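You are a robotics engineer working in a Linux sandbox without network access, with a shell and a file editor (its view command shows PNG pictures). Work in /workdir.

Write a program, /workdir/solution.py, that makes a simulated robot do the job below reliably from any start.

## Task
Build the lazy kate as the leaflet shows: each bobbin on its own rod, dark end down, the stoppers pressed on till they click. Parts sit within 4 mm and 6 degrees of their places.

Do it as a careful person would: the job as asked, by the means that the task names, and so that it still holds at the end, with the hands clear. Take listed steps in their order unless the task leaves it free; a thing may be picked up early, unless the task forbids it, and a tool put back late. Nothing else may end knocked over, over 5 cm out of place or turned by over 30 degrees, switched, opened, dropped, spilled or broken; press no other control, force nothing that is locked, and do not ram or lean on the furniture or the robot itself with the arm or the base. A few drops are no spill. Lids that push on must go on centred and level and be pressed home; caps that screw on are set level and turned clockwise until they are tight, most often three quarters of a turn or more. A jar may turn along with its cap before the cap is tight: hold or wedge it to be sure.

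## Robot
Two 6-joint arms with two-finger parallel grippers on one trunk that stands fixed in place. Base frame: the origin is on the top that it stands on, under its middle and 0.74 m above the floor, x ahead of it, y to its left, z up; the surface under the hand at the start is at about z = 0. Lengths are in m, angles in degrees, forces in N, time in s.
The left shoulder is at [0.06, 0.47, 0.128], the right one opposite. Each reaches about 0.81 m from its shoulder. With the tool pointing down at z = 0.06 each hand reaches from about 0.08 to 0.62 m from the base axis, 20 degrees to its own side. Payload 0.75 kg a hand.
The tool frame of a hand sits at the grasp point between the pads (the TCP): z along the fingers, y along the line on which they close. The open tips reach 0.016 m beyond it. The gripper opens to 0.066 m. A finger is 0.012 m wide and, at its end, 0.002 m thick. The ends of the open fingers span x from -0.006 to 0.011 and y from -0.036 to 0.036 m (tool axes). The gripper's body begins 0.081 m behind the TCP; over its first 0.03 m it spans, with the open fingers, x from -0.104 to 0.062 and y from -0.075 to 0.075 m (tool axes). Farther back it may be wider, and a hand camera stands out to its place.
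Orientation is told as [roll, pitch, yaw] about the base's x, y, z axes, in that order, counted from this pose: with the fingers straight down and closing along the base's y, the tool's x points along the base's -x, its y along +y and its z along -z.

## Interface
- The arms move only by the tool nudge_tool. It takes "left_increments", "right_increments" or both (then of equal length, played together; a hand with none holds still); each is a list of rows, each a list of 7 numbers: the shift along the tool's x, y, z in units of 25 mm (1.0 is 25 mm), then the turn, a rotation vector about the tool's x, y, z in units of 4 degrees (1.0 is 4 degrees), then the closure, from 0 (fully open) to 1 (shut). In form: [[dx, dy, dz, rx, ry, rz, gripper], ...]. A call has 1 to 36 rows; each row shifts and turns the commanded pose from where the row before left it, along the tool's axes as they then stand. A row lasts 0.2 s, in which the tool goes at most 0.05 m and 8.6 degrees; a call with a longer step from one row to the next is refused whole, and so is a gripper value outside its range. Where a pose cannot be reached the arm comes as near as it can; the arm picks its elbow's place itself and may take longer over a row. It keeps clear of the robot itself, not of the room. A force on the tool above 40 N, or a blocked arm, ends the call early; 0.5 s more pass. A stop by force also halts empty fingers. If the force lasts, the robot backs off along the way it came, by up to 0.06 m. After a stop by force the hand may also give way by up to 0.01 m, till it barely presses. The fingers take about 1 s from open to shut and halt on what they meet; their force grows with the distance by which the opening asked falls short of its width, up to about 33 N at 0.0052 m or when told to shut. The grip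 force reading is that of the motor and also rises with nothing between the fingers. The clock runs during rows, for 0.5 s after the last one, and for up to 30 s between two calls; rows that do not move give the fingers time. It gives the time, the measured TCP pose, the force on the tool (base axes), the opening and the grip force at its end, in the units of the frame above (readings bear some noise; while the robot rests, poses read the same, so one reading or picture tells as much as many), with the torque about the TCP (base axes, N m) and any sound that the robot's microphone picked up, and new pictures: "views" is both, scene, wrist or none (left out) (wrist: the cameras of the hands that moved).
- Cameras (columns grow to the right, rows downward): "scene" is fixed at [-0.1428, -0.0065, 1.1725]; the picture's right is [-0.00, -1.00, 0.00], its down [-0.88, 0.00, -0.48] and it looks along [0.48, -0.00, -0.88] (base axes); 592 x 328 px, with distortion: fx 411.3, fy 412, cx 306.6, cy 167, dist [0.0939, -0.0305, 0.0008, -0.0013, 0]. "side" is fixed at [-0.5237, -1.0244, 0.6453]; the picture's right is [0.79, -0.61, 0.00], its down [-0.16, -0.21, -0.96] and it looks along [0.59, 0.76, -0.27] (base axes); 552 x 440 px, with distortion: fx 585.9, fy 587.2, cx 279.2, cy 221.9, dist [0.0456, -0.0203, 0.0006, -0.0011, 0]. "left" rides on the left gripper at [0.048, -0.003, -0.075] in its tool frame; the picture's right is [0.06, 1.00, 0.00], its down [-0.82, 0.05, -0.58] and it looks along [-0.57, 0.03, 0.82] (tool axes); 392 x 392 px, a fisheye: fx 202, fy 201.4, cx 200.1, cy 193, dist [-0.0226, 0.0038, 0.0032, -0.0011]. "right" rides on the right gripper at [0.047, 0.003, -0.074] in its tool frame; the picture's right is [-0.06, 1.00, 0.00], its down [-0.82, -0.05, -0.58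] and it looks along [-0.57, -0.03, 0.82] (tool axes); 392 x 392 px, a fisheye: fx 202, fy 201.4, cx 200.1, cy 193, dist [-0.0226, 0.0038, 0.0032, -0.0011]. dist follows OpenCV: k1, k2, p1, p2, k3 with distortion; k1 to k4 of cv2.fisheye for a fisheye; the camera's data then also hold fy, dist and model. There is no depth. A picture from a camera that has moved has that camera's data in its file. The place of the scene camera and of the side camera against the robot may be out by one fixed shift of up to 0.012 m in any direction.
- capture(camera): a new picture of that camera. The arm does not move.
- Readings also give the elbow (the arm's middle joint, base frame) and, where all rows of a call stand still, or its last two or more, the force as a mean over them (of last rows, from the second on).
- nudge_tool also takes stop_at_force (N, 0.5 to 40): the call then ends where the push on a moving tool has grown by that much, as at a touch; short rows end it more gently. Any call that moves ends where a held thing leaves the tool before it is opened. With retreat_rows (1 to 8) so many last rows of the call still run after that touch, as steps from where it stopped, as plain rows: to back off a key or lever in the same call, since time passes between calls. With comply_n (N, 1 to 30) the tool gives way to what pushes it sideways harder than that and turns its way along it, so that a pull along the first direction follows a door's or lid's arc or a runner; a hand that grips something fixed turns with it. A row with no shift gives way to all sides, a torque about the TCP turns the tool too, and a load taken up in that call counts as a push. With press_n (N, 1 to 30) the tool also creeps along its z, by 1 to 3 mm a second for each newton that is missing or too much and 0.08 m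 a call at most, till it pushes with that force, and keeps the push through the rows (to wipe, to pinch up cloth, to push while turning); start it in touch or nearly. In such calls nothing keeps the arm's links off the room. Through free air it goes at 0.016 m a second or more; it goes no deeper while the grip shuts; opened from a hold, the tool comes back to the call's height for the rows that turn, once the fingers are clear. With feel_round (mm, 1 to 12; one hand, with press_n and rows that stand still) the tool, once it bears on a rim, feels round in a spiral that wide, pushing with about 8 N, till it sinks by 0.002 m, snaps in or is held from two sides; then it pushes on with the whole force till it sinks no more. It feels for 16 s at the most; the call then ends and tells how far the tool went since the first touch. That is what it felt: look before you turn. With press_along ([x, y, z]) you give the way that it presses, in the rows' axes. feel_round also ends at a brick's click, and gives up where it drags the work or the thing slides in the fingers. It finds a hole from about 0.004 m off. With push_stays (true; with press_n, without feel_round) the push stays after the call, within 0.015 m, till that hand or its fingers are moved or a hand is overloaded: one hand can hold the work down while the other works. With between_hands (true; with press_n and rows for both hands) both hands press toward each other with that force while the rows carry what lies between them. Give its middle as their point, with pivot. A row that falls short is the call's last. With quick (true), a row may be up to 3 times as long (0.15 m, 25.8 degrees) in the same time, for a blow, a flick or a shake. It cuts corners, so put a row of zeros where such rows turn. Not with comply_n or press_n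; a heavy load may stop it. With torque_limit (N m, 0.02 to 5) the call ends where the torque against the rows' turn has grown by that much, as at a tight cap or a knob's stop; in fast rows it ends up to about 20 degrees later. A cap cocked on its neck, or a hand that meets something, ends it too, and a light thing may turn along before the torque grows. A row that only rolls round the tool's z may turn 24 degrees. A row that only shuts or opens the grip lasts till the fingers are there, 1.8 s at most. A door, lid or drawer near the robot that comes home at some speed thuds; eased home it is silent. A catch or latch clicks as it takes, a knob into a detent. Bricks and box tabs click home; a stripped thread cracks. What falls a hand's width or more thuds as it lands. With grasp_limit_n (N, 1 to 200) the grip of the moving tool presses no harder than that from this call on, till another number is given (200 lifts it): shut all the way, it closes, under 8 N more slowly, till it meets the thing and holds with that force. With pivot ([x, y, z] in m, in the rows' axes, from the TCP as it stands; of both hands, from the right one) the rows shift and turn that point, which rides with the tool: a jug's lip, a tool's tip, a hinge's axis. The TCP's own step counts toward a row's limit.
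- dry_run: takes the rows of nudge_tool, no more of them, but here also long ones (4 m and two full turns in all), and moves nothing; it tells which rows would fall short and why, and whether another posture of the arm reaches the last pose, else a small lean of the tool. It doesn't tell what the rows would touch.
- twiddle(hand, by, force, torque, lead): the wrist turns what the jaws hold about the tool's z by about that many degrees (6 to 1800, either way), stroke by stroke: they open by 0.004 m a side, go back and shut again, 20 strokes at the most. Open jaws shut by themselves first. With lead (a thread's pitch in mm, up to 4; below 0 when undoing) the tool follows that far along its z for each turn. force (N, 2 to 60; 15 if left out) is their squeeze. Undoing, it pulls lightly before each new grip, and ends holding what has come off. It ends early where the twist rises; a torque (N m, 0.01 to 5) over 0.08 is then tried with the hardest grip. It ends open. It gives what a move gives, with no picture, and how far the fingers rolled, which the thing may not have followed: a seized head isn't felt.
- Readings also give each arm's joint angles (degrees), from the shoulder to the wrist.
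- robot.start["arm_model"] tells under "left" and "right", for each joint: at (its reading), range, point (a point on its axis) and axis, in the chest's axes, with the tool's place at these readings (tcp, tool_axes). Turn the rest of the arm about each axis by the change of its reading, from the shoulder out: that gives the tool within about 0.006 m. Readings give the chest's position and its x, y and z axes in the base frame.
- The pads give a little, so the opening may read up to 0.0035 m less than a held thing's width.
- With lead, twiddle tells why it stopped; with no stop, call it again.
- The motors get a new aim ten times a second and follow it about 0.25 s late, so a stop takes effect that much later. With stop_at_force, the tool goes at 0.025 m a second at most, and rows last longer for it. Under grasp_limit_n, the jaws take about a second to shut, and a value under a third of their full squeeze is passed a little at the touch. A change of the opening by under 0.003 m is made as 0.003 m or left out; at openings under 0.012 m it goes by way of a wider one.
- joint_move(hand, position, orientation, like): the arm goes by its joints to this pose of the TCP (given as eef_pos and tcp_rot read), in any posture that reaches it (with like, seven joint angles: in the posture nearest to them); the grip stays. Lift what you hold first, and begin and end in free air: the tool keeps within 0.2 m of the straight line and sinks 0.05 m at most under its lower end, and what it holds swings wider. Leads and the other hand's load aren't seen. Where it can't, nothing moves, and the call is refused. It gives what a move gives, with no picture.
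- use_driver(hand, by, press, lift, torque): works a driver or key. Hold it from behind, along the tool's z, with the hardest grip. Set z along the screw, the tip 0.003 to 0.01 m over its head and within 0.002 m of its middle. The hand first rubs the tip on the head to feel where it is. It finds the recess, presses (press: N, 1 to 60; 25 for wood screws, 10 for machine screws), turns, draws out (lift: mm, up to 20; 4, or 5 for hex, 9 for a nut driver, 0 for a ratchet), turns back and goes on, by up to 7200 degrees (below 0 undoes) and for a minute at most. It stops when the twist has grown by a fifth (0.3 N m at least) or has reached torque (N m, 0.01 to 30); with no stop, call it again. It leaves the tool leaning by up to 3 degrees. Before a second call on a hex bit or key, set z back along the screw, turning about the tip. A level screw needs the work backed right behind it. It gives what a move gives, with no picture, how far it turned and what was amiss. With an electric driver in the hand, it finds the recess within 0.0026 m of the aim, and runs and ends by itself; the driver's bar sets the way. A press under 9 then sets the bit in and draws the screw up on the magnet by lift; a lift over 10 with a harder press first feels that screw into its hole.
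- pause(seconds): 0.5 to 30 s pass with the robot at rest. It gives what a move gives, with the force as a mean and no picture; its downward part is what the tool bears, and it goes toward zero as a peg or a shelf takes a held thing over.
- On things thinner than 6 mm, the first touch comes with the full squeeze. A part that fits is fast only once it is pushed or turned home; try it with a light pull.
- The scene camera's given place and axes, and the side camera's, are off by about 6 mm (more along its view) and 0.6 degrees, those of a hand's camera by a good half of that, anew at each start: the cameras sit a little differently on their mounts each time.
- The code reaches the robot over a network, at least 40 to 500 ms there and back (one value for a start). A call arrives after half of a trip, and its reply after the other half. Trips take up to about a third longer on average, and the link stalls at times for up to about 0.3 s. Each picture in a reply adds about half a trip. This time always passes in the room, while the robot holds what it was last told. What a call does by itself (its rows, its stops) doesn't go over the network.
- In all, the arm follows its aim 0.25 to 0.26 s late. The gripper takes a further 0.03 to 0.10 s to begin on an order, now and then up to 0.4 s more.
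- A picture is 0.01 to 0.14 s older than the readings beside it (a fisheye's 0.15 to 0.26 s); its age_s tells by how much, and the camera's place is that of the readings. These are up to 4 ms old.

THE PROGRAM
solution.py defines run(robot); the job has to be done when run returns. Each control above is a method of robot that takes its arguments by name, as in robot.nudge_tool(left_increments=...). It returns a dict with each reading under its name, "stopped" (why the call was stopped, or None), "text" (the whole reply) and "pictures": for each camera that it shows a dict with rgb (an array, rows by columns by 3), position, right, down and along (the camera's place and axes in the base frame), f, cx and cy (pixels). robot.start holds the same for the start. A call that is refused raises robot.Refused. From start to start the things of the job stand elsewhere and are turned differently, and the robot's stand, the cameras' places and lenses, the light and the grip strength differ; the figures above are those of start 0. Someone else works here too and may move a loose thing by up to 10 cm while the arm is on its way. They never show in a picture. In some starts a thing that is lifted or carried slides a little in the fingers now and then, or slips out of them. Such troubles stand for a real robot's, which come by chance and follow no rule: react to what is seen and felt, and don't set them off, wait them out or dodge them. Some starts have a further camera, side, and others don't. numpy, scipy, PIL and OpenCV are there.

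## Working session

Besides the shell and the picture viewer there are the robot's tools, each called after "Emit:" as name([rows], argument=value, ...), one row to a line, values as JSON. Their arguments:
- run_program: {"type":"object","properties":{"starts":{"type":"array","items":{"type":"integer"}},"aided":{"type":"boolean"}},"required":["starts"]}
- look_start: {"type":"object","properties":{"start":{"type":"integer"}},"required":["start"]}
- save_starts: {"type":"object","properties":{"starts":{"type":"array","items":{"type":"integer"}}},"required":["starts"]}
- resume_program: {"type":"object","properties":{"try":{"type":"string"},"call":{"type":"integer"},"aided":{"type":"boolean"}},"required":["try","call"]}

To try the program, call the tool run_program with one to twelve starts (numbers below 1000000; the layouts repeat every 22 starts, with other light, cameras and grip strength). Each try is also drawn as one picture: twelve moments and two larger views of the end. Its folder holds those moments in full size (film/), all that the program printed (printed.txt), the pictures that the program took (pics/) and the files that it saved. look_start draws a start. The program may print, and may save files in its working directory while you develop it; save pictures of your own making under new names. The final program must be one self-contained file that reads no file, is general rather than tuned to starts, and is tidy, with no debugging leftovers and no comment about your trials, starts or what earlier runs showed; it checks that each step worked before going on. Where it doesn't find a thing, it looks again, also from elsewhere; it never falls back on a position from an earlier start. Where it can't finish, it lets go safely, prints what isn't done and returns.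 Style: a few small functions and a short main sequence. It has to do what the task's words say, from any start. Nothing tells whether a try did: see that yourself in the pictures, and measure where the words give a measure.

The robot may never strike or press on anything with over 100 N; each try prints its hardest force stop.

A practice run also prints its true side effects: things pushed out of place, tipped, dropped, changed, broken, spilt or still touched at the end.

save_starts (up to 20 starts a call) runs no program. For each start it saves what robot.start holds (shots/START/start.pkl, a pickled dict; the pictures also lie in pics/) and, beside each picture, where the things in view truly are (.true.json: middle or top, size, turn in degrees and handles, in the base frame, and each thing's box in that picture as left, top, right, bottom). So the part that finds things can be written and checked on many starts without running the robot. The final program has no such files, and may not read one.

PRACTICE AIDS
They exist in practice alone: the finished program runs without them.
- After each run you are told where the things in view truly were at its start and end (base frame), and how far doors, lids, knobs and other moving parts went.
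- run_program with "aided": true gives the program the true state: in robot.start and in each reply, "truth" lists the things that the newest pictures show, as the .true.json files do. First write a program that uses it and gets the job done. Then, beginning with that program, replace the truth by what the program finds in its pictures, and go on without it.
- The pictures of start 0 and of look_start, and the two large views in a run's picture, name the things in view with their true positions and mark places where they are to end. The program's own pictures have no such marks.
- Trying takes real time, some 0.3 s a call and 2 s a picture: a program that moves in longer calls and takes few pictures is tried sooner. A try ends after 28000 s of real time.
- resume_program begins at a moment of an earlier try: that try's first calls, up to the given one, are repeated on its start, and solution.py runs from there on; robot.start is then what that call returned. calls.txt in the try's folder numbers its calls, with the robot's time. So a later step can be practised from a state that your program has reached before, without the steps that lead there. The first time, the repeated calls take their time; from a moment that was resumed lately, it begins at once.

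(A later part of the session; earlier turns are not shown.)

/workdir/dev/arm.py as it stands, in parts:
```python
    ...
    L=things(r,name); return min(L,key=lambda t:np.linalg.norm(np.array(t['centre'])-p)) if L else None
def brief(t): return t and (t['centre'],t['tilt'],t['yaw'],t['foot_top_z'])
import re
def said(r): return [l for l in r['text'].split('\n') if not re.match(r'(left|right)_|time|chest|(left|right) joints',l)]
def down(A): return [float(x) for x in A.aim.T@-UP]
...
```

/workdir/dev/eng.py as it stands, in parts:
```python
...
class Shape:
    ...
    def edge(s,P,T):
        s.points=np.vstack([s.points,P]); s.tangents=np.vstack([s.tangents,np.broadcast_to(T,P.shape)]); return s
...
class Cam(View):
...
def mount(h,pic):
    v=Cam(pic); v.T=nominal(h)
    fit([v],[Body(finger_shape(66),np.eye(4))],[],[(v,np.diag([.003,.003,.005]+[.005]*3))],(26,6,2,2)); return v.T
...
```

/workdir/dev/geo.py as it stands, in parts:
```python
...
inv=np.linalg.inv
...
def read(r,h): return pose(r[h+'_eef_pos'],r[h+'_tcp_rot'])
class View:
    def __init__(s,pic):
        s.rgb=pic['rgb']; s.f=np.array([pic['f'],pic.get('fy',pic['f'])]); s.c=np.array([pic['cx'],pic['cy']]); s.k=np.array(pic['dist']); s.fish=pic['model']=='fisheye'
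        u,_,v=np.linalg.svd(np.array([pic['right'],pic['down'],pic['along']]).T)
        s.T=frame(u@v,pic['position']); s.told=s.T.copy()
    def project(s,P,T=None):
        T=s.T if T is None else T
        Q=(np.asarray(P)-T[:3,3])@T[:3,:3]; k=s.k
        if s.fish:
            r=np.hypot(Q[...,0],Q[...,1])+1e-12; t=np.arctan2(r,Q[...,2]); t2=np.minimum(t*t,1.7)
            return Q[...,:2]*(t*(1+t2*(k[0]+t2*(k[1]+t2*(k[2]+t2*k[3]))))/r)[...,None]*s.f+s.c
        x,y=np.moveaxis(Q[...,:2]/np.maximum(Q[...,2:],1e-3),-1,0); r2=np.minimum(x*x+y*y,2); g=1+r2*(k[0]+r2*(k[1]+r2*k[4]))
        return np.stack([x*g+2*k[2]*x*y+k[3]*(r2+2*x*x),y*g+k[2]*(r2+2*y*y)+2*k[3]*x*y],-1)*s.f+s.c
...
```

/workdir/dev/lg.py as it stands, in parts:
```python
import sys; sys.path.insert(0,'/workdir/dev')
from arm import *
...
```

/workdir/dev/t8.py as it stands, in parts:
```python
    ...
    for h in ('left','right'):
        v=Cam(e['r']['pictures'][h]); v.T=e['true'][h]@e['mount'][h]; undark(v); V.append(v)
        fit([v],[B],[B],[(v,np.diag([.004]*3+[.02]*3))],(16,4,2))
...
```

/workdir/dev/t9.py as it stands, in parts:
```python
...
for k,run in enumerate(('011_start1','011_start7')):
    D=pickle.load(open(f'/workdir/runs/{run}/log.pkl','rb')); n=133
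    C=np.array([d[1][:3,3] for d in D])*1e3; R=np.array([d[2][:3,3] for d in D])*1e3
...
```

View /workdir/v/a.png

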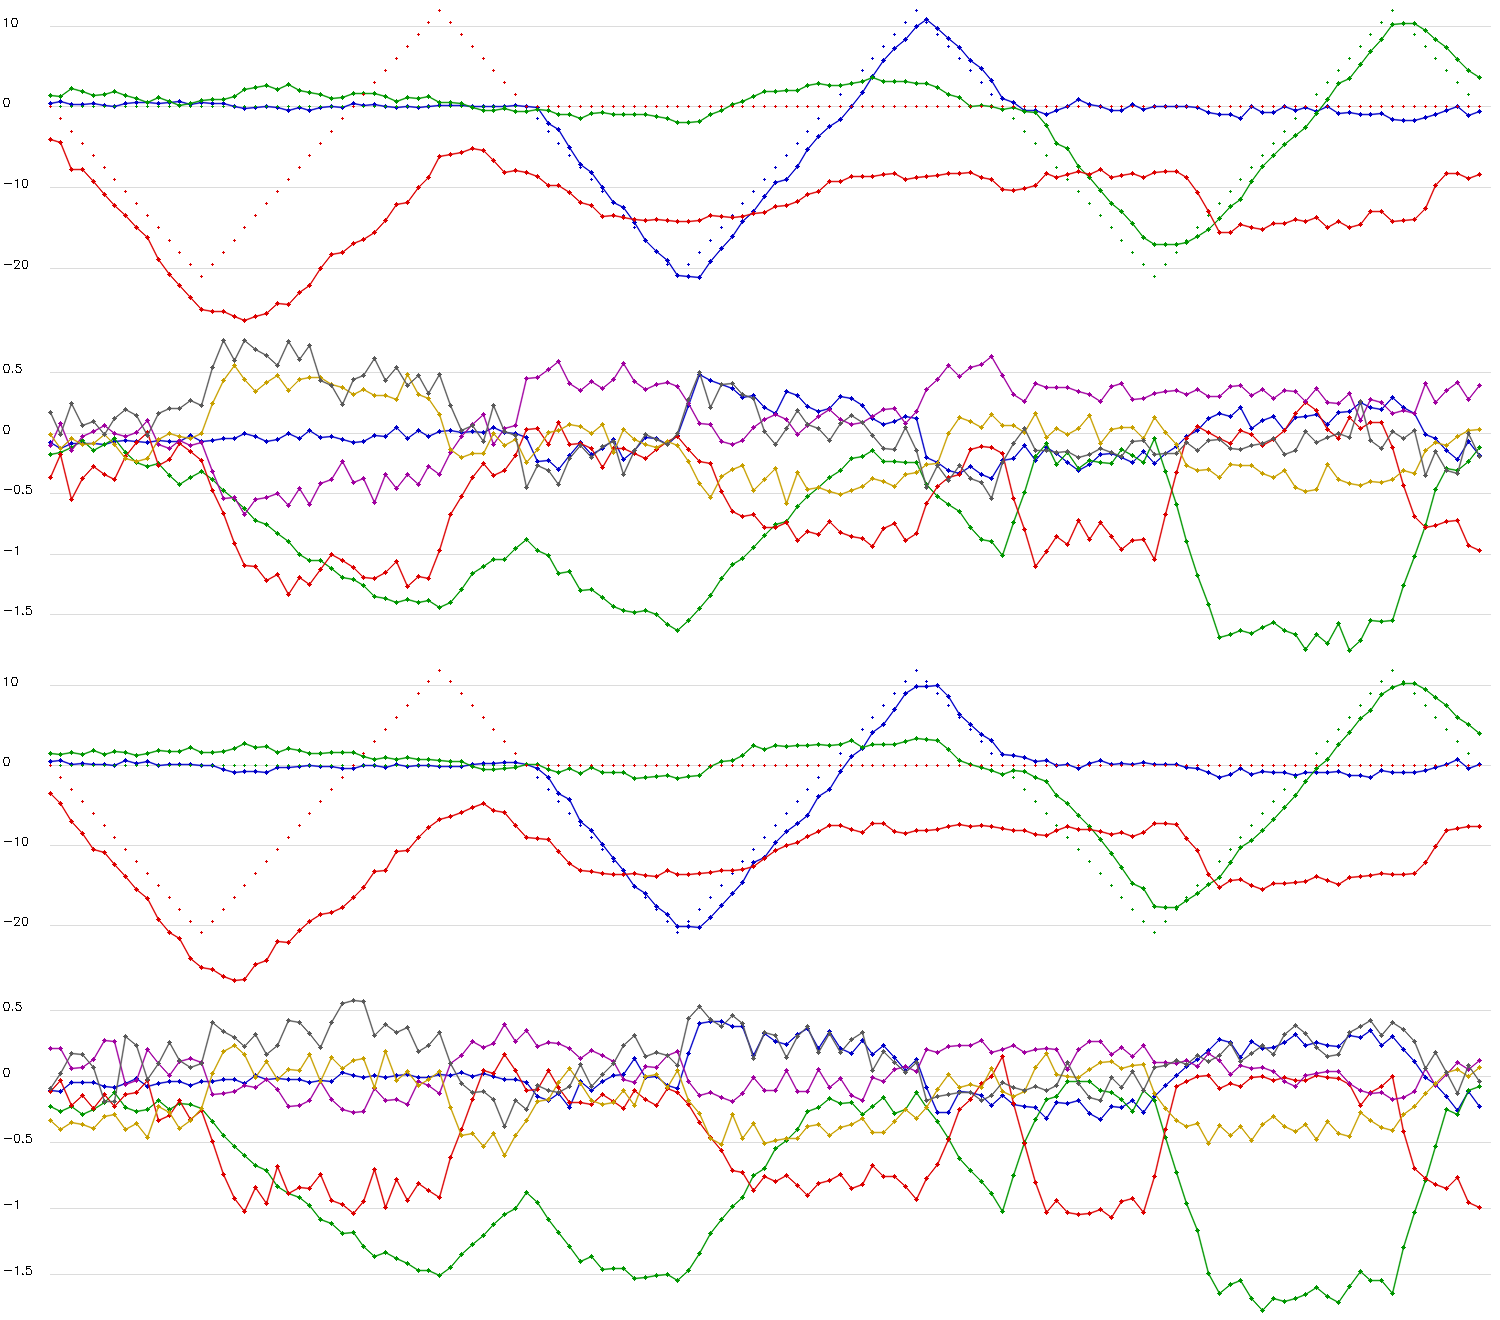

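```bash
cd /workdir; df -h . | tail -1
mkdir -p src; cat > src/10_geometry.py <<'EOF'
"""Build the lazy kate in the leaflet's order: rods, felt pads, bobbins, stoppers.

Outline models of the parts are fitted to the pictures. That tells where the parts are and, by
the board, where the soft arms truly are. One hand works while the other watches from the side.
Shapes are given in mm, everything else is in m, rad and N unless it says otherwise.
"""
import itertools

import cv2
import numpy as np
from numpy.linalg import inv, norm
from scipy import ndimage
from scipy.spatial.transform import Rotation

MM, DEG = 1e-3, np.pi / 180
X, Y, UP = np.eye(3)
RANDOM = np.random.default_rng(0)


class Trouble(Exception):
    """A step did not work."""


# ---------------------------------------------------------------- geometry

def unit(v):
    return v / np.maximum(norm(v, axis=-1, keepdims=True), 1e-12)


def frame(position=(0, 0, 0), axes=np.eye(3)):
    pose = np.zeros(np.broadcast_shapes(np.shape(position)[:-1], np.shape(axes)[:-2]) + (4, 4))
    pose[..., :3, :3], pose[..., :3, 3], pose[..., 3, 3] = axes, position, 1
    return pose


def spin(axis, angle):
    return twist(np.multiply.outer(angle, np.r_[0, 0, 0, axis]))


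def twist(step):
    """The pose that a shift and a rotation vector lead to."""
    turn = Rotation.from_rotvec(step[..., 3:].reshape(-1, 3)).as_matrix()
    return frame(step[..., :3], turn.reshape(step.shape[:-1] + (3, 3)))


def untwist(pose):
    return np.r_[pose[:3, 3], Rotation.from_matrix(pose[:3, :3]).as_rotvec()]


def apply(pose, points):
    return points @ np.swapaxes(pose[..., :3, :3], -1, -2) + pose[..., None, :3, 3]


def raised(pose, height):
    return frame(np.multiply.outer(height, UP)) @ pose


def heading(vector):
    return np.arctan2(vector[1], vector[0])


def lean(pose):
    return np.arccos(np.clip(pose[2, 2], -1, 1))
EOF
cat > src/20_shapes.py <<'EOF'


# ---------------------------------------------------------------- shapes

class Shape:
    """Edges to look for in pictures, and solids that block sight and motion."""

    def __init__(self):
        self.edges = np.zeros((0, 6))
        self.skin = np.zeros((0, 4))
        self.solids = []

    def line(self, start, end, count):
        start, way = np.array(start) * MM, np.subtract(end, start) * MM
        points = start + way * (np.arange(count)[:, None] + .5) / count
        self.edges = np.vstack([self.edges, np.c_[points, np.tile(unit(way), (count, 1))]])
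        return self

    def ring(self, radius, z, y=0):
        count = int(np.clip(2.2 * radius, 14, 50))
        angle = (np.arange(count) + .5) * 2 * np.pi / count
        out = np.c_[np.cos(angle), np.sin(angle), 0 * angle]
        points = (radius * out + (0, y, z)) * MM
        self.edges = np.vstack([self.edges, np.c_[points, np.cross(UP, out)]])
        return self

    def wall(self, profile, step):
        """A turned surface through these (radius, z) points; its outline depends on the view."""
        for start, end in zip(np.array(profile), np.array(profile[1:])):
            count = max(1, int(norm(end - start) / step))
            points = start + (end - start) * (np.arange(count)[:, None] + .5) / count
            slope = np.tile(unit(end - start), (count, 1))
            self.skin = np.vstack([self.skin, np.c_[points * MM, slope]])
        return self

    def block(self, x, y, z, step=0):
        low, high = np.array([x, y, z], float).T
        self.solids.append(((low + high) / 2 * MM, (high - low) / 2 * MM, False))
        for corner, axis in itertools.product(itertools.product(x, y, z), range(3)):
            if step and corner[axis] == low[axis]:
                length = high[axis] - low[axis]
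                self.line(corner, corner + np.eye(3)[axis] * length, max(1, int(length / step)))
        return self

    def drum(self, radius, bottom, top, x=0, y=0):
        half = np.array([radius, radius, (top - bottom) / 2])
        self.solids.append((np.array([x, y, (top + bottom) / 2]) * MM, half * MM, True))
        return self

    def outline(self, eye):
        """Points and tangents of all edges as seen from the eye."""
        r, z, dr, dz = self.skin.T
        cosine = (dz * r - dr * (z - eye[2])) / (dz * norm(eye[:2]) + 1e-12)
        seen = np.abs(cosine) < .97
        angle = heading(eye) + np.arccos(cosine[seen]) * [[1], [-1]]
        r, z, dr, dz = self.skin[seen].T
        c, s = np.cos(angle), np.sin(angle)
        rim = np.stack(np.broadcast_arrays(r * c, r * s, z, dr * c, dr * s, dz), -1)
        return np.hsplit(np.vstack([self.edges, rim.reshape(-1, 6)]), 2)

    def hides(self, eye, points):
        hidden, way = np.zeros(len(points), bool), points - eye + 1e-12
        for middle, half, is_round in self.solids:
            start, half = eye - middle, half - .4 * MM
            near, far = np.sort([(-half - start) / way, (half - start) / way], 0)
            near, far = near.max(1), far.min(1)
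            if is_round:
                a, b = (way[:, :2] ** 2).sum(1), way[:, :2] @ start[:2]
                root = np.sqrt(np.maximum(b * b - a * (start[:2] @ start[:2] - half[0] ** 2), 0))
                near, far = np.maximum(near, (-b - root) / a), np.minimum(far, (root - b) / a)
            hidden |= (near < np.minimum(far, 1)) & (far > 0)
        return hidden

    def distance(self, points):
        nearest = np.full(points.shape[:-1], np.inf)
        for middle, half, is_round in self.solids:
            x, y, z = np.moveaxis(np.abs(points - middle), -1, 0)
            out = np.array([np.hypot(x, y) - half[0], z - half[2]] if is_round
                           else [x - half[0], y - half[1], z - half[2]])
            outside = np.sqrt((np.maximum(out, 0) ** 2).sum(0))
            nearest = np.minimum(nearest, outside + np.minimum(out.max(0), 0))
        return nearest


class Body:
    """A shape at a place, which is counted from the body or arm that carries it."""

    def __init__(self, shape, place, carrier=None):
        self.shape, self.place, self.carrier = shape, place, carrier

    def pose(self):
        return self.carrier.pose() @ self.place if self.carrier else self.place

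    def put(self, pose, carrier=None):
        self.place, self.carrier = inv(carrier.pose()) @ pose if carrier else pose, carrier

    def shift(self, step):
        self.place = self.place @ twist(step)


def finger_edges(width):
    shape = Shape()
    for side, (start, end, count) in itertools.product((-1, 1), [
            ((-.8, 0, 15.8), (8.9, 0, 15.8), 6), ((-.8, 0, 15.8), (-24.6, 6.5, -50), 24),
            ((8.9, 2.4, 15.8), (18, 22.3, -30), 20), ((7.9, 4.5, -28), (11, 6.2, -44), 8),
            ((11.2, 7.5, -55.6), (19.2, 7.5, -55.6), 6)]):
        shape.line(*[(x, side * (width / 2 + y), z) for x, y, z in (start, end)], count)
    return shape


HOLES = (85, 0, -85)
BOARD = Shape().block((-115, 115), (-335, 335), (0, 9), 8).block((23, 57), (167, 313), (9, 31), 6)
BASE = Shape().block((-45, 45), (-130, 130), (9, 39), 5).ring(5.9, 39, 85).ring(5.9, 39).ring(5.9, 39, -85)
ROD = (Shape().ring(5.2, 1).ring(5.9, 19.5).ring(2.6, 150).wall([(5.7, 2), (5.7, 19)], 2)
       .wall([(3.9, 22), (3.9, 148)], 4).drum(5.7, 1, 19.5).drum(4, 20, 149))
PAD = Shape().ring(20, 0).ring(20, 8).ring(4.6, 8).wall([(20, 0), (20, 8)], 3).drum(20, 0, 8)
BOBBIN = (Shape().ring(27.8, .5).ring(28, 13).ring(27.6, 94.5).ring(28, 100).ring(4.5, 100)
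          .wall([(21, 15), (22.7, 25), (23.4, 54), (22.8, 80), (21.3, 93)], 3)
          .drum(28, 0, 13).drum(21, 13, 95).drum(22.8, 25, 80).drum(28, 94.5, 100))
STOPPER = (Shape().ring(10, .3).ring(9.5, 25).wall([(10, 0), (12.2, 6), (12.6, 13), (12.3, 19), (9.5, 25)], 2)
           .drum(9.5, 0, 25).drum(12.2, 5.5, 19.5))
EOF
cat > src/30_vision.py <<'EOF'


# ---------------------------------------------------------------- fitting shapes to pictures

def sample(image, pixels, mode=cv2.INTER_LINEAR):
    flat = np.asarray(pixels, np.float32).reshape(-1, 2)
    table = np.resize(flat, (len(flat) // 1000 + 1, 1000, 2))
    values = cv2.remap(image, table, None, mode).reshape((-1,) + image.shape[2:])
    return values[:len(flat)].reshape(pixels.shape[:-1] + image.shape[2:])


class Camera(Body):
    """One picture with its lens and its place."""

    def __init__(self, picture):
        axes = Rotation.from_matrix(np.transpose([picture[k] for k in ("right", "down", "along")]))
        super().__init__(None, frame(picture["position"], axes.as_matrix()))
        self.focal = np.array([picture["f"], picture.get("fy", picture["f"])])
        self.middle = np.array([picture["cx"], picture["cy"]])
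        self.dist = np.array(picture.get("dist", np.zeros(5)), float)
        self.fisheye = picture.get("model") == "fisheye"
        self.rgb = np.asarray(picture["rgb"], np.float32) / 255
        self.lab = cv2.GaussianBlur(cv2.cvtColor(self.rgb, cv2.COLOR_RGB2Lab), (0, 0), .6)
        rows, columns = np.indices(self.rgb.shape[:2])
        self.clear = np.pad(np.ones_like(rows[4:, 4:], np.uint8), 2)
        if self.fisheye:
            self.clear[np.hypot(columns - self.middle[0], rows - self.middle[1]) > 208] = 0

    def mask_robot(self):
        black = (self.lab[..., 0] < 27) & (norm(self.lab[..., 1:], axis=2) < 6)
        brush = np.ones((7, 7))
        self.clear[cv2.dilate(cv2.morphologyEx(black.astype(np.uint8), cv2.MORPH_OPEN, brush), brush) > 0] = 0
        return self

    def pixels(self, points):
        """Where points that are given in the camera's own frame show."""
        k = self.dist
        if self.fisheye:
            radius = norm(points[..., :2], axis=-1, keepdims=True) + 1e-12
            angle = np.arctan2(radius, points[..., 2:])
            bent = angle * np.polyval([*k[3::-1], 1], np.minimum(angle ** 2, 1.7))
            return points[..., :2] / radius * bent * self.focal + self.middle
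        flat = points[..., :2] / np.maximum(points[..., 2:], 1e-3)
        square = np.minimum((flat ** 2).sum(-1, keepdims=True), 2)
        bent = flat * (np.polyval([k[4], k[1], k[0], 1], square) + 2 * flat @ k[[3, 2], None])
        return (bent + square * k[[3, 2]]) * self.focal + self.middle

    def sees(self, points, scene):
        """The pixels of points of the room, and which of them are in plain sight."""
        pose = self.pose()
        pixels = self.pixels(apply(inv(pose), points))
        seen = sample(self.clear, pixels, cv2.INTER_NEAREST) > 0
        for body in scene:
            into = inv(body.pose())
            seen[seen] = ~body.shape.hides((into @ pose)[:3, 3], apply(into, points[seen]))
        return pixels, seen

    def edges_near(self, pixels, normals, reach):
        """Offsets and strengths of the sharpest edges across each of these pixels."""
        offsets = np.arange(-reach - 2, reach + 2.1, .5)
        across = pixels[:, None] + normals[:, None] * offsets[:, None]
        along = normals[:, None, ::-1] * (-1.5, 1.5)
        a, b, c = (sample(self.lab, across + k * along) * np.float32([1, 1.3, 1.3]) for k in (-1, 0, 1))
        slope = norm(ndimage.gaussian_filter1d(a + b + c, 1.2, axis=1, order=1), axis=2) * 2 / 3
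        left, middle, right = slope[:, :-2], slope[:, 1:-1], slope[:, 2:]
        at = offsets[1:-1] + .25 * (left - right) / np.minimum(left - 2 * middle + right, -1e-6)
        sharp = np.maximum(slope - norm(c - a, axis=2) / 3, 0) * sample(self.clear, across, cv2.INTER_NEAREST)
        sharp = sharp[:, 1:-1] * ((middle > left) & (middle >= right))
        best = np.argsort(-sharp, 1)[:, :max(3, int(reach * .6))]
        sharp = np.take_along_axis(sharp, best, 1) ** 2
        return np.take_along_axis(at, best, 1), sharp / (sharp + 2.5 ** 2)


class Freedom:
    """How a body or an arm may differ from what is believed, and how far a fit has moved it."""

    def __init__(self, thing, spread):
        spread = np.asarray(spread, float)
        self.thing, self.spread = thing, spread if spread.ndim == 2 else np.diag(spread)[:, spread > 0]
        self.taken = np.zeros(self.spread.shape[1])
        self.doubt = np.eye(len(self.taken))

    def take(self, step):
        self.taken += step
        self.thing.shift(self.spread @ step)


def loose(body, across, along, tilt, turn=0):
    """Freedom in mm and degrees across and along the body's own z."""
    return Freedom(body, [across * MM, across * MM, along * MM, tilt * DEG, tilt * DEG, turn * DEG])


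def motions(bodies, freedoms):
    """How each body moves in the room for a unit of each freedom."""
    back, columns = inv([body.pose() for body in bodies]), []
    for freedom in freedoms:
        for step in np.eye(len(freedom.taken)) * 1e-3:
            freedom.take(step)
            moved = np.array([body.pose() for body in bodies]) @ back * 1e3
            freedom.take(-step)
            columns.append(moved[:, [0, 1, 2, 2, 0, 1], [3, 3, 3, 1, 2, 0]])
    return dict(zip(bodies, np.stack(columns, -1)))


def evidence(camera, bodies, scene, moves, reach):
    """For each model edge in sight: the picture's edges near it, and how the freedoms move it."""
    pose, parts = camera.pose(), []
    for body in bodies:
        at = body.pose()
        points, tangents = body.shape.outline((inv(at) @ pose)[:3, 3])
        parts.append((apply(at, points), tangents @ at[:3, :3].T, np.tile(moves[body], (len(points), 1, 1))))
    points, tangents, move = (np.concatenate(column) for column in zip(*parts))
    pixels, seen = camera.sees(points, scene)
    points, pixels, move = points[seen], pixels[seen], move[seen] - moves[camera]
    slopes = (camera.pixels(apply(inv(pose), points[:, None] + 1e-5 * np.eye(3))) - pixels[:, None]) * 1e5
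    normals = unit(np.einsum("nk,nkp->np", tangents[seen], slopes))[:, ::-1] * (1, -1)
    pull = np.einsum("nkp,np->nk", slopes, normals)
    return (*camera.edges_near(pixels, normals, reach), np.einsum("nk,nkf->nf", np.c_[pull, np.cross(points, pull)], move))


def fit(cameras, bodies, scene, freedoms, reaches=(12, 3, 2), guesses=40):
    """Use the freedoms to lay the bodies' edges on the pictures' edges, within so many pixels.

    Returns how many edge points are in sight and what share of them lies on an edge.
    """
    cuts = np.cumsum([0] + [len(freedom.taken) for freedom in freedoms])
    for reach in reaches:
        moves = motions([*cameras, *bodies], freedoms)
        found = [evidence(camera, bodies, scene, moves, reach) for camera in cameras]
        at, strength, effect = (np.vstack(column) for column in zip(*found))
        if not len(at):
            return 0, 0
        taken = np.concatenate([freedom.taken for freedom in freedoms])
        steps = np.vstack([0 * taken, RANDOM.normal(size=(guesses, len(taken)))])
        for blur in np.geomspace(max(reach / 4, .8), .6, 10 if guesses else 5):
            miss = at - (steps @ effect.T)[..., None]
            vote = strength * np.exp(-.5 * (miss / blur) ** 2)
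            total = vote.sum(2) + .15
            trust = .3 / total / blur ** 2
            stiffness = (effect.T * (vote.sum(2) * trust)[:, None]) @ effect + np.eye(len(taken))
            push = ((vote * miss).sum(2) * trust) @ effect - taken - steps
            steps = steps + np.linalg.solve(stiffness, push[..., None])[..., 0]
            score = .3 * np.log(total).sum(1) - .5 * ((taken + steps) ** 2).sum(1)
            best = np.argsort(-score)[:max(1, len(steps) * 3 // 4)]
            steps = steps[best]
        doubt, guesses = inv(stiffness[best[0]]), 0
        for freedom, a, b in zip(freedoms, cuts, cuts[1:]):
            freedom.take(steps[0, a:b])
            freedom.doubt = doubt[a:b, a:b]
    return len(at), (strength * (np.abs(miss[best[0]]) < 1)).max(1).mean()
EOF
cat > src/40_arm.py <<'EOF'


# ---------------------------------------------------------------- arms

UPPER, FORE, HAND, OPEN = .3059, .3, .2, .066
FLANGE = np.array([[0., 0, 1], [0, 1, 0], [-1, 0, 0]])
DOWN = np.diag([-1., 1, -1])
LIMITS = np.array([[-170, -175, 22, -165, 12, -168], [170, -14, 150, 165, 120, 168]]) * DEG
FRICTION = np.array([.2, .65, .5, .2, .2, .2]) * DEG
SAG = np.array([0, -.9, -.55, 0, 0, 0]) * DEG
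STIFFNESS = np.array([150, 250, 200, 30, 30, 30])
OFFSET = np.array([2, 1.5, 1.5, 4, 2.5, 2.5]) * DEG
PLAY = np.array([.4, .3, .4, .7, .7, .7]) * DEG


def eased(count):
    share = np.arange(1, count + 1) / count
    return share * share * (3 - 2 * share)


class Arm:
    """An arm whose joints are off by a lasting offset and some play, and lag behind their aims."""

    def __init__(self, robot, hand):
        self.robot, self.hand, self.closure, self.load = robot, hand, 0., None
        self.shoulder = np.add(robot.start["chest position"], robot.start["arm_model"][hand]["point"][1])
        self.side = np.sign(self.shoulder[1])
        self.error, self.spread = np.zeros(12), np.diag(np.r_[OFFSET, PLAY] ** 2)
        self.motors = None
        self.note(robot.start)
        self.mount = self.find_mount(Camera(robot.start["pictures"][hand]))
        self.take_aim()

    def find_mount(self, camera):
        """Where the camera sits on the hand, by the fingers in its picture."""
        camera.place = inv(self.forward(self.motors)) @ camera.place
        fingers = Body(finger_edges(self.width / MM), frame())
        fit([camera], [fingers], [], [loose(camera, 3, 5, .3, .3)], (26, 6, 2, 2))
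        return camera.place

    def links(self, joints):
        """The poses of the six links, each at its own joint, and of the tool."""
        c, s = np.cos(joints), np.sin(joints)
        pose, poses = frame(self.shoulder), []
        for i, (a, b, length) in enumerate([(0, 1, 0), (2, 0, 0), (2, 0, UPPER), (1, 2, FORE), (2, 0, 0), (1, 2, 0)]):
            step = frame(np.broadcast_to(X * length, joints.shape[:-1] + (3,)))
            step[..., a, a] = step[..., b, b] = c[..., i]
            step[..., b, a], step[..., a, b] = s[..., i], -s[..., i]
            pose = pose @ step
            poses.append(pose)
        return poses + [pose @ frame(X * HAND, FLANGE)]

    def forward(self, joints):
        return self.links(joints)[-1]

    def inverse(self, pose):
        wrist = pose[..., :3, 3] - HAND * pose[..., :3, 2] - self.shoulder
        far, waist = norm(wrist, axis=-1), np.arctan2(wrist[..., 1], wrist[..., 0])
        elbow = np.arccos(np.clip((far ** 2 - UPPER ** 2 - FORE ** 2) / (2 * UPPER * FORE), -1, 1))
        pitch = -np.arcsin(wrist[..., 2] / far) - np.arctan2(FORE * np.sin(elbow), UPPER + FORE * np.cos(elbow))
        rest = (spin(Y, -pitch - elbow) @ spin(UP, -waist) @ pose)[..., :3, :3] @ FLANGE.T
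        return np.stack([waist, pitch, elbow, np.arctan2(rest[..., 1, 0], -rest[..., 2, 0]),
                         np.arccos(np.clip(rest[..., 0, 0], -1, 1)), np.arctan2(rest[..., 0, 1], rest[..., 0, 2])], -1)

    def joints(self):
        return self.motors + self.error[:6] + self.error[6:]

    def pose(self):
        key = self.joints().tobytes()
        if getattr(self, "known", [None])[0] != key:
            self.known = key, self.forward(self.joints())
        return self.known[1]

    def shift(self, step):
        self.error = self.error + step

    def note(self, reply):
        """Take in the readings. What was learnt about the play fades as the joints turn."""
        axes = Rotation.from_euler("xyz", reply[self.hand + "_tcp_rot"], degrees=True).as_matrix()
        motors = self.inverse(frame(reply[self.hand + "_eef_pos"], axes @ DOWN))
        if self.motors is not None:
            kept = np.exp(-np.abs(motors - self.motors) / (3 * DEG))
            fade = np.r_[np.ones(6), kept]
            self.error = self.error * fade
            self.spread = self.spread * np.outer(fade, fade) + np.diag(
                np.r_[(1 - kept) * (.08 * DEG) ** 2, (1 - kept ** 2) * PLAY ** 2 + (.03 * DEG) ** 2])
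        self.reply, self.motors, self.width = reply, motors, reply[self.hand + "_grip_width"]
        self.force = np.array(reply[self.hand + "_wrist_force"])

    def take_aim(self):
        """Make the commanded pose known: command the pose that holds the arm where it is."""
        self.lag, self.trend = SAG, np.zeros(6)
        self.aim = self.forward(self.motors + SAG)
        angles = Rotation.from_matrix(self.aim[:3, :3] @ DOWN).as_euler("xyz", degrees=True)
        try:
            self.note(self.robot.joint_move(hand=self.hand, position=self.aim[:3, 3].tolist(),
                                            orientation=angles.tolist(), like=self.reply[self.hand + "_joint angles"]))
        except self.robot.Refused:
            pass

    def line(self, start, goal, pace=25 * MM):
        """Joint angles, one set for each row, along a straight line between two poses."""
        way = np.r_[goal[:3, 3] - start[:3, 3], untwist(inv(start) @ goal)[3:]]
        count = int(1.5 * max(norm(way[:3]) / pace, norm(way[3:]) / (4 * DEG))) + 2
        share = eased(count)[:, None]
        return self.inverse(frame(share * way[:3]) @ start @ twist(share * way * [0, 0, 0, 1, 1, 1]))

    def swing(self, start, goal):
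        """The same, straight between two sets of joint angles."""
        poses = self.forward(np.linspace(start, goal, 9))
        steps = np.array([untwist(step) for step in inv(poses[:-1]) @ poses[1:]])
        count = int(12 * max(norm(steps[:, :3], axis=1).max() / (30 * MM), norm(steps[:, 3:], axis=1).max() / (5.5 * DEG))) + 2
        return start + eased(count)[:, None] * (goal - start)

    def yielding(self, force, point):
        """How far the joints give when the tool pushes with this force at this point."""
        links = np.array(self.links(self.joints())[:6])
        axes = links[np.arange(6), :3, [2, 1, 1, 0, 1, 0]]
        return np.cross(axes, point - links[:, :3, 3]) @ force / STIFFNESS

    def follow(self, path, give=None, **options):
        """Go through these joint angles. In touch with something, give is aimed beyond them."""
        here, rows = self.joints(), []
        extra = np.zeros_like(path) + (0 if give is None else give)
        for last, joints, beyond in zip([here, *path], path, extra):
            self.trend = np.clip(self.trend + (joints - last) / (.1 * DEG), -1, 1)
            error = self.error[:6] + self.error[6:] * np.exp(-np.abs(joints - here) / (3 * DEG))
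            aim = self.forward(joints - error + self.lag + self.trend * FRICTION + beyond)
            step = untwist(inv(self.aim) @ aim)
            parts = int(max(norm(step[:3]) / (48 * MM), norm(step[3:]) / (8.3 * DEG))) + 1
            rows += [[*(step[:3] / (25 * MM * parts)).tolist(), *(step[3:] / (4 * DEG * parts)).tolist(), self.closure]] * parts
            self.aim = self.aim @ np.linalg.matrix_power(twist(step / parts), parts)
        self.send(rows, **options)
        if give is None:
            lag = self.inverse(self.aim) - self.motors - self.trend * FRICTION
            self.lag = np.clip(lag, SAG - 1.5 * DEG, SAG + 1.5 * DEG)

    def send(self, rows, **options):
        self.heard = ""
        for first in range(0, len(rows), 36):
            self.note(self.robot.nudge_tool(**{self.hand + "_increments": rows[first:first + 36]}, **options))
            self.heard += self.reply["text"]
            if self.reply["stopped"]:
                reason = self.reply["stopped"]
                self.take_aim()
                raise Trouble(f"the {self.hand} arm was stopped: {reason}")

    def move(self, goal, pace=25 * MM, give=None):
        self.follow(self.line(self.pose(), goal, pace), give)

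    def grip(self, width, **options):
        self.closure = float(np.clip(1 - width / OPEN, 0, 1))
        self.send([[0] * 6 + [self.closure]], **options)

    def camera(self):
        self.send([[0] * 6 + [self.closure]], views="wrist")
        camera = Camera(self.reply["pictures"][self.hand]).mask_robot()
        camera.place, camera.carrier = self.mount, self
        return camera
EOF
cat > build.py <<'EOF'
import glob
open('/workdir/kate.py','w').write(''.join(open(f).read() for f in sorted(glob.glob('/workdir/src/*.py'))))
EOF
cat > dev/harness.py <<'EOF'
"""logging proxy, replay and drawing for development"""
import sys,pickle,re,time,os; sys.path[:0]=['/workdir','/workdir/dev']
import numpy as np,cv2
np.set_printoptions(precision=1,suppress=True,linewidth=200)
def pack(r):
    r=dict(r)
    if r.get('pictures'): r['pictures']={k:{**p,'rgb':cv2.imencode('.png',np.asarray(p['rgb']),[cv2.IMWRITE_PNG_COMPRESSION,1])[1]} for k,p in r['pictures'].items()}
    return r
def unpack(r):
    r=dict(r)
    if r.get('pictures'): r['pictures']={k:{**p,'rgb':cv2.imdecode(p['rgb'],1)} for k,p in r['pictures'].items()}
    return r
def load(run):
    f=open(run if '/' in run else f'/workdir/runs/{run}/log.pkl','rb'); L=[]
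    while True:
        try: L.append(pickle.load(f))
        except Exception: return L
class End(BaseException): pass
class Refused(Exception): pass
class Proxy:
    """logs to log.pkl; the first `upto` calls come from the log of run `past`"""
    def __init__(s,robot=None,past=None,upto=10**9):
        s.robot=robot; s.n=0; s.past=load(past)[:upto+1] if past else []; s.Refused=robot.Refused if robot else Refused
        s.start=unpack(s.past[0][2]) if past else robot.start; s.truth=s.start.get('truth',[]); s.time=0
        s.f=open('log.pkl','wb') if robot else None; s.write('start',{},s.start); s.on_live=None
    def write(s,*e):
        if s.f: pickle.dump((e[0],e[1],pack(e[2]) if isinstance(e[2],dict) else e[2]),s.f); s.f.flush()
    def __getattr__(s,name):
        def call(**k):
            s.n+=1
            if s.n<len(s.past):
                nm,k0,r=s.past[s.n]
                if nm!=name or set(k0)!=set(k): print('REPLAY DIVERGES at',s.n,nm,list(k0),name,list(k)); raise End()
                k=k0; r=unpack(r) if isinstance(r,dict) else r
            elif not s.robot: raise End()
            else:
                try: r=getattr(s.robot,name)(**k)
                except s.robot.Refused as e: r=str(e)
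            s.write(name,k,r)
            if isinstance(r,str): print('REFUSED',name,r[:200]); raise s.Refused(r)
            if r.get('truth'): s.truth=r['truth']
            s.time=r.get('time',s.time); return r
        return call
def said(text): return [l for l in text.split('\n') if l and not re.match(r'(left|right)_|time|chest|(left|right) joints',l)]
def near(truth,name,p):
    L=[t for t in truth if name in t['name']]; return min(L,key=lambda t:np.linalg.norm(np.array(t['centre'])-p)) if L else None
def brief(t): return t and (t['centre'],t['tilt'],t['foot_top_z'])
def tile(ims,n):
    H=max(i.shape[0] for i in ims);W=max(i.shape[1] for i in ims)
    ims=[cv2.copyMakeBorder(np.ascontiguousarray(i),0,H-i.shape[0],0,W-i.shape[1],0) for i in ims]
    while len(ims)%n: ims.append(ims[0]*0)
    return np.vstack([np.hstack(ims[i:i+n]) for i in range(0,len(ims),n)])
def show(cam,bodies,scene,s=2,text='',col=(0,0,255),extra=()):
    import kate as K
    im=cv2.resize((255*cam.rgb[...,::-1]**.8).astype(np.uint8),None,fx=s,fy=s,interpolation=cv2.INTER_CUBIC)
    items=[]
    for b in bodies:
        P=K.apply(b.pose(),b.shape.outline((K.inv(b.pose())@cam.pose())[:3,3])[0]); u,ok=cam.sees(P,scene); items.append((u[ok],col))
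    for P,c in extra: items.append((cam.pixels(K.apply(K.inv(cam.pose()),P)),c))
    for U,c in items:
        for u in U:
            if np.all(np.abs(u)<2000): cv2.circle(im,tuple(int(round(x*16)) for x in (u+0.5)*s-0.5),int(6*s),c,-1,cv2.LINE_AA,4)
    cv2.putText(im,text,(3,14),0,.5,(0,255,255),1); return im
EOF
cat > dev/exp.py <<'EOF'
from harness import *
from kate import *
def grasp(p,az,tilt): return frame(p)@spin(UP,az*DEG)@spin(Y,-tilt*DEG)@frame(axes=DOWN)
def setup(robot):
    yb=min(t['centre'][1] for t in robot.start['truth'] if 'pad' in t['name'])-.17
    board=Body(BOARD,frame([.325,yb,0])); base=Body(BASE,frame(),board)
    rods=[Body(ROD,frame([.04,y,.013]),board) for y in (.185,.24,.295)]; pads=[Body(PAD,frame([-.05,y,.017]),board) for y in (.17,.238,.306)]
    return yb,board,base,rods,pads
def look(arms,S,parts=(),free=()):
    cams=[a.camera() for a in arms]; F=[Freedom(a,np.linalg.cholesky(a.spread)) for a in arms]; marks=[b for b in S if b not in parts and not isinstance(b.carrier,Arm)]
    for c,f in zip(cams,F): r=fit([c],marks,S,[f],(24,5) if np.trace(f.spread@f.spread.T)>(4*DEG)**2 else (12,3))
    if parts: fit(cams,parts,S,free,(10,3))
    r=fit(cams,marks+list(parts),S,F+list(free),(3,2),0)
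    for a,f in zip(arms,F): a.spread=f.spread@f.doubt@f.spread.T
    return cams,r
def go(A,*poses):
    q=[A.joints()]+[A.inverse(p) for p in poses]; A.follow(np.vstack([A.swing(a,b) for a,b in zip(q,q[1:])]))
EOF
python3 build.py; cat > solution.py <<'EOF'
import sys; sys.path.insert(0,'/workdir/dev')
from exp import *
def run(robot):
    robot=Proxy(robot); rng=np.random.default_rng(0)
    yb,board,base,rods,pads=setup(robot); S=[board,base]+rods+pads
    L=Arm(robot,'left'); D=[]
    go(L,grasp([.22,yb+.2,.25],-25,25)); print(look([L],S)[1])
    G=grasp([.30,yb,.15],-35,40); go(L,raised(G,.08),G); print(look([L],S)[1],(L.pose()-G)[:3,3]*1e3)
    for i in range(24):
        if i%3==0: G=frame(rng.normal(size=3)*.003)@G
        a=L.pose(); ma=L.motors; qa=L.joints(); L.move(G,.005); b=L.pose(); look([L],S)
        print(i,(G-a)[:3,3]*1e3,'read miss',(b-G)[:3,3]*1e3,'true miss',(L.pose()-G)[:3,3]*1e3,(L.joints()-L.motors)/DEG,L.trend)
    L.grip(0); G=grasp([.325,yb-.04,.064],-35,40); L.move(G); L.move(G)
    for F in [(0,0,-1),(0,0,-3),(0,0,-6),(0,0,-10),(0,0,-15),(4,0,-15),(0,4,-15),(0,0,-20),(0,0,-10),(0,0,0)]:
        T=L.pose(); L.move(raised(T,-.004) if T[2,3]>.059 else T,give=L.yielding(np.array(F),apply(T,np.array([[.008,0,.016]]))[0]))
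        print(F,L.pose()[:3,3]*1e3,L.force); D.append((L.links(L.motors),L.inverse(L.aim)-L.motors,L.force,L.reply['left_wrist_torque']))
    L.move(raised(L.pose(),.05)); pickle.dump(D,open('press.pkl','wb'))
EOF
python3 - <<'EOF'
import sys; sys.path.insert(0,'/workdir/dev')
from exp import *
class R:
    Refused=Refused; start=pickle.load(open('/workdir/shots/1/start.pkl','rb'))
    def joint_move(s,**k): print(k); raise Refused()
t=time.time(); A=Arm(R(),'left'); print(time.time()-t,A.motors/DEG,A.mount[:3,3]*1e3); q=np.array([[.1,-1,1,.3,.8,.2]]*2); print(A.inverse(A.forward(q)))
import eng; print(eng.mount('left',R.start['pictures']['left'])[:3,3]*1e3)
c=Camera(R.start['pictures']['scene']); v=eng.Cam(R.start['pictures']['scene']); P=np.array([[.3,.4,0],[.1,-.5,.1]]); print(c.pixels(apply(inv(c.pose()),P)),v.project(P))
print(A.line(A.pose(),raised(A.pose(),.05)).shape,A.swing(q[0],q[0]+.3).shape,A.yielding(-UP*10,A.pose()[:3,3])/DEG)
EOF
```

```text
/dev/vda        252G  1.8G   80G   3% /
{'hand': 'left', 'position': [0.35419825711325265, 0.45233674117339706, 0.2714965375667905], 'orientation': [0.011632457115963517, -0.7473049415796192, 3.648222989163795e-05], 'like': [3.5, -11.3, 0.0, 95.6, -0.1, 96.5, 3.4]}
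0.13573503494262695 [ -3.5 -90.1  84.4   0.1  96.5  -3.5] [ 46.6  -5.  -71.4]
[[ 0.1 -1.   1.   0.3  0.8  0.2]
 [ 0.1 -1.   1.   0.3  0.8  0.2]]
[ 46.6  -4.9 -71.4]
[[191.8 178.5]
 [459.1 203.7]] [[191.8 178.5]
 [459.1 203.7]]
(4, 6) (22, 6) [ 0.   0.7  0.8 -0.  -0.  -0. ]
```

Emit:
run_program(starts=[7], aided=true)

```text
start 7: the program ran to its end; ended at 93 s after 67 calls; force stops 0; side effects: none; picture: runs/012_start7/film.png
truly, at the start (base frame, m): steel rod middle [0.365, 0.255, 0.088], turned -90.0 degrees; felt brake pad middle [0.275, 0.24, 0.021], turned -90.0 degrees; spinning bobbin middle [0.399, -0.316, 0.05], turned 101.0 degrees; steel rod middle [0.365, 0.31, 0.088], turned -90.0 degrees; felt brake pad middle [0.275, 0.308, 0.021], turned -90.0 degrees; spinning bobbin middle [0.238, -0.106, 0.059], turned 82.0 degrees; steel rod middle [0.365, 0.365, 0.088], turned -90.0 degrees; felt brake pad middle [0.275, 0.376, 0.021], turned -90.0 degrees; spinning bobbin middle [0.415, -0.046, 0.059], turned -170.0 degrees; wooden stopper middle [0.126, 0.143, 0.013], turned 131.0 degrees; wooden stopper middle [0.246, -0.043, 0.022], turned 43.0 degrees; wooden stopper middle [0.129, -0.013, 0.013], turned 94.0 degrees; napkin basket middle [0.32, -0.56, 0.025], turned -90.0 degrees; leaflet middle [0.529, 0.051, 0.473], turned -89.0 degrees; yellow t-shirt middle [0.324, 0.734, 0.039], its own corners (two of the hem, then the upper outer ends) [[0.265, 0.728, 0.006], [0.306, 0.733, 0.005], [0.361, 0.636, 0.005], [0.278, 0.81, 0.005]], the middle of its top edge [0.417, 0.727, 0.005], 20% lying open; lazy kate base middle [0.325, 0.07, 0.024], turned -90.0 degrees
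truly, at the end (base frame, m): steel rod middle [0.365, 0.255, 0.088], turned -90.0 degrees; felt brake pad middle [0.275, 0.24, 0.021], turned -90.0 degrees; spinning bobbin middle [0.399, -0.316, 0.05], turned 101.0 degrees; steel rod middle [0.365, 0.31, 0.088], turned -90.0 degrees; felt brake pad middle [0.275, 0.308, 0.021], turned -90.0 degrees; spinning bobbin middle [0.238, -0.106, 0.059], turned 82.0 degrees; steel rod middle [0.365, 0.365, 0.088], turned -90.0 degrees; felt brake pad middle [0.275, 0.376, 0.021], turned -90.0 degrees; spinning bobbin middle [0.415, -0.046, 0.059], turned -170.0 degrees; wooden stopper middle [0.126, 0.143, 0.013], turned 131.0 degrees; wooden stopper middle [0.246, -0.043, 0.022], turned 43.0 degrees; wooden stopper middle [0.129, -0.013, 0.013], turned 94.0 degrees; lazy kate base middle [0.325, 0.07, 0.024], turned -90.0 degrees; lazy kate board middle [0.325, 0.07, 0.016], turned -90.0 degrees; napkin basket middle [0.32, -0.56, 0.025], turned -90.0 degrees; leaflet middle [0.529, 0.051, 0.473], turned -89.0 degrees
1.5  1.3] true miss [-1.  -0.9 -0.2] [ 3.4 -0.8  0.2 -8.   1.5  2.6] [-1.   1.  -0.3  0.5  1.  -1. ]
10 [1.  0.9 0.2] read miss [-2.   1.1 -3.2] true miss [-1.6  1.  -3.5] [ 3.4 -0.8  0.2 -7.8  1.5  2.5] [ 0.4 -0.2  1.   1.  -0.7 -0.7]
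11 [ 1.6 -1.   3.5] read miss [ 2.  -0.6  2.1] true miss [ 1.4 -0.9  2.7] [ 3.4 -0.8  0.2 -8.   1.5  2.7] [ 1. -1. -1.  1. -1. -1.]
12 [-8.4  0.2 -6.4] read miss [-1.5  1.  -2.2] true miss [-2.7  0.1 -2.1] [ 3.4 -0.7  0.1 -8.   1.5  2.6] [-1. -1.  1.  1. -1. -1.]
13 [ 2.7 -0.1  2.1] read miss [ 1.4 -0.8  2.9] true miss [ 1.3 -1.2  3.5] [ 3.4 -0.7  0.1 -7.9  1.5  2.5] [ 1.  -0.7 -1.   1.   0.5 -1. ]
14 [-1.3  1.2 -3.5] read miss [-0.8  1.9 -2.2] true miss [-1.9  1.7 -2.8] [ 3.4 -0.7  0.1 -8.   1.6  2.5] [-0.7 -0.1  1.   1.  -1.  -1. ]
15 [-0.3 -3.3  1.8] read miss [ 0.5 -1.2  0.9] true miss [ 0.2 -2.   1.2] [ 3.4 -0.6  0.  -7.9  1.6  2.5] [-1.   1.  -1.   1.  -0.1 -1. ]
16 [-0.2  2.  -1.2] read miss [-0.7  0.9 -2.4] true miss [-0.8  1.1 -2.5] [ 3.4 -0.7  0.1 -7.9  1.5  2.5] [-0.5 -0.4  1.   1.   0.5 -1. ]
17 [ 0.8 -1.1  2.5] read miss [-0.5 -1.6  2.5] true miss [-0.4 -1.6  3. ] [ 3.4 -0.7  0.1 -7.9  1.5  2.5] [ 0.9 -1.  -1.  -1.  -1.   1. ]
18 [ 1.6  4.8 -3.4] read miss [ 1.2  2.4 -1.1] true miss [ 0.7  2.1 -1.1] [ 3.3 -0.6  0.1 -7.8  1.6  2.4] [ 1.  -1.   1.  -0.9 -1.   1. ]
19 [-0.7 -2.1  1.1] read miss [ 0.4 -1.9  3.7] true miss [-0.3 -2.3  3.9] [ 3.3 -0.7  0.1 -7.7  1.5  2.4] [-1.   0.6 -1.   1.   0.6 -1. ]
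20 [ 0.3  2.3 -3.9] read miss [-0.3  1.4 -4.7] true miss [ 0.2  2.  -5.3] [ 3.3 -0.7  0.1 -7.7  1.4  2.3] [ 1.   1.   1.  -0.4 -1.  -0.6]
21 [ 3.9 -4.   6.3] read miss [-0.5 -1.5  2.8] true miss [-0.6 -1.5  2.7] [ 3.4 -0.7  0.2 -7.7  1.4  2.4] [ 1.  1. -1. -1.  1.  1.]
22 [ 0.6  1.5 -2.7] read miss [ 0.3  1.4 -3.1] true miss [ 0.4  1.5 -3.1] [ 3.4 -0.7  0.1 -7.7  1.5  2.4] [ 1.   0.6  1.   1.  -1.  -1. ]
23 [-0.4 -1.5  3.1] read miss [ 1.2 -0.   0.5] true miss [ 1.2 -0.1  0.8] [ 3.4 -0.7  0.1 -7.8  1.5  2.3] [ 0.3  0.4 -1.  -1.   1.   1. ]
(0, 0, -1) [325.7  30.4  60.5] [-1.9  0.8  9.2]
(0, 0, -3) [325.7  30.5  60.4] [-2.7  2.4 14.4]
(0, 0, -6) [325.7  30.4  60.3] [-1.9  1.6 17.1]
(0, 0, -10) [325.6  30.5  60.2] [-1.4 -0.5 22.9]
(0, 0, -15) [325.4  30.8  60.3] [ 0.6 -2.  24.8]
(4, 0, -15) [325.3  31.3  60.3] [ 1.3 -5.3 19.7]
(0, 4, -15) [325.   32.5  60.1] [  3.7 -12.8  23.3]
(0, 0, -20) [325.   32.5  60. ] [ 5.1 -9.  30.5]
(0, 0, -10) [325.2  32.9  60. ] [ 2.2 -4.1 20.5]
(0, 0, 0) [325.3  33.   60.1] [-2.2  2.6 10.5]
```

```bash
cd /workdir; head -20 runs/012_start7/printed.txt
```

```text
(1128, np.float32(0.66182745))
(310, np.float32(0.73391896)) [-13.3  -7.9  -6.7]
0 [13.6  7.5  8.6] read miss [ 0.6 -0.7  1.2] true miss [-1.4 -2.1  1.4] [ 3.4 -0.8  0.3 -7.8  1.3  2.4] [ 1.  -1.  -1.  -1.  -0.5  1. ]
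1 [ 1.4  2.1 -1.4] read miss [-0.6  2.1 -2.6] true miss [-1.2  1.9 -2.5] [ 3.4 -0.7  0.2 -7.8  1.4  2.4] [ 1.  -0.9  0.9  0.3  0.7  1. ]
2 [ 1.2 -1.9  2.5] read miss [ 0.7 -1.2  3. ] true miss [ 0.8 -1.4  3.5] [ 3.4 -0.7  0.2 -7.8  1.5  2.5] [ 1.   0.1 -1.   1.   1.  -1. ]
3 [-0.5 -0.2 -2.5] read miss [ 0.3  0.7 -0.1] true miss [-0.3  0.5 -0.2] [ 3.4 -0.8  0.2 -7.9  1.5  2.6] [-1.   1.   0.1  1.   1.  -1. ]
4 [ 0.3 -0.5  0.2] read miss [-1.4 -0.8 -0.9] true miss [-1.4 -1.2 -0.8] [ 3.4 -0.7  0.1 -8.   1.4  2.6] [ 0.5  1.  -1.  -1.   1.   1. ]
5 [1.4 1.2 0.8] read miss [ 1.1 -0.1  0.1] true miss [ 1.  -0.1  0.3] [ 3.4 -0.7  0.1 -8.   1.5  2.6] [ 1.   0.1 -0.9  1.   1.  -1. ]
6 [ 2.9  2.9 -2.4] read miss [-0.5  0.5 -0.8] true miss [-1.   0.1 -0.4] [ 3.4 -0.8  0.1 -7.9  1.5  2.5] [ 1. -1.  1.  1. -1. -1.]
7 [ 1.  -0.1  0.4] read miss [-0.8  1.  -0.2] true miss [-0.8  1.2 -0.6] [ 3.4 -0.7  0.1 -7.9  1.5  2.5] [ 1. -1.  1.  1. -1.  1.]
8 [ 0.8 -1.2  0.6] read miss [ 2.5 -0.8  1.5] true miss [ 2.  -0.6  2.2] [ 3.4 -0.8  0.2 -8.1  1.5  2.7] [ 1.   1.  -1.   0.3  1.  -0.5]
9 [-5.8 -1.3 -2.1] read miss [-0.  -1.5  1.3] true miss [-1.  -0.9 -0.2] [ 3.4 -0.8  0.2 -8.   1.5  2.6] [-1.   1.  -0.3  0.5  1.  -1. ]
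10 [1.  0.9 0.2] read miss [-2.   1.1 -3.2] true miss [-1.6  1.  -3.5] [ 3.4 -0.8  0.2 -7.8  1.5  2.5] [ 0.4 -0.2  1.   1.  -0.7 -0.7]
11 [ 1.6 -1.   3.5] read miss [ 2.  -0.6  2.1] true miss [ 1.4 -0.9  2.7] [ 3.4 -0.8  0.2 -8.   1.5  2.7] [ 1. -1. -1.  1. -1. -1.]
12 [-8.4  0.2 -6.4] read miss [-1.5  1.  -2.2] true miss [-2.7  0.1 -2.1] [ 3.4 -0.7  0.1 -8.   1.5  2.6] [-1. -1.  1.  1. -1. -1.]
13 [ 2.7 -0.1  2.1] read miss [ 1.4 -0.8  2.9] true miss [ 1.3 -1.2  3.5] [ 3.4 -0.7  0.1 -7.9  1.5  2.5] [ 1.  -0.7 -1.   1.   0.5 -1. ]
14 [-1.3  1.2 -3.5] read miss [-0.8  1.9 -2.2] true miss [-1.9  1.7 -2.8] [ 3.4 -0.7  0.1 -8.   1.6  2.5] [-0.7 -0.1  1.   1.  -1.  -1. ]
15 [-0.3 -3.3  1.8] read miss [ 0.5 -1.2  0.9] true miss [ 0.2 -2.   1.2] [ 3.4 -0.6  0.  -7.9  1.6  2.5] [-1.   1.  -1.   1.  -0.1 -1. ]
16 [-0.2  2.  -1.2] read miss [-0.7  0.9 -2.4] true miss [-0.8  1.1 -2.5] [ 3.4 -0.7  0.1 -7.9  1.5  2.5] [-0.5 -0.4  1.   1.   0.5 -1. ]
17 [ 0.8 -1.1  2.5] read miss [-0.5 -1.6  2.5] true miss [-0.4 -1.6  3. ] [ 3.4 -0.7  0.1 -7.9  1.5  2.5] [ 0.9 -1.  -1.  -1.  -1.   1. ]
```

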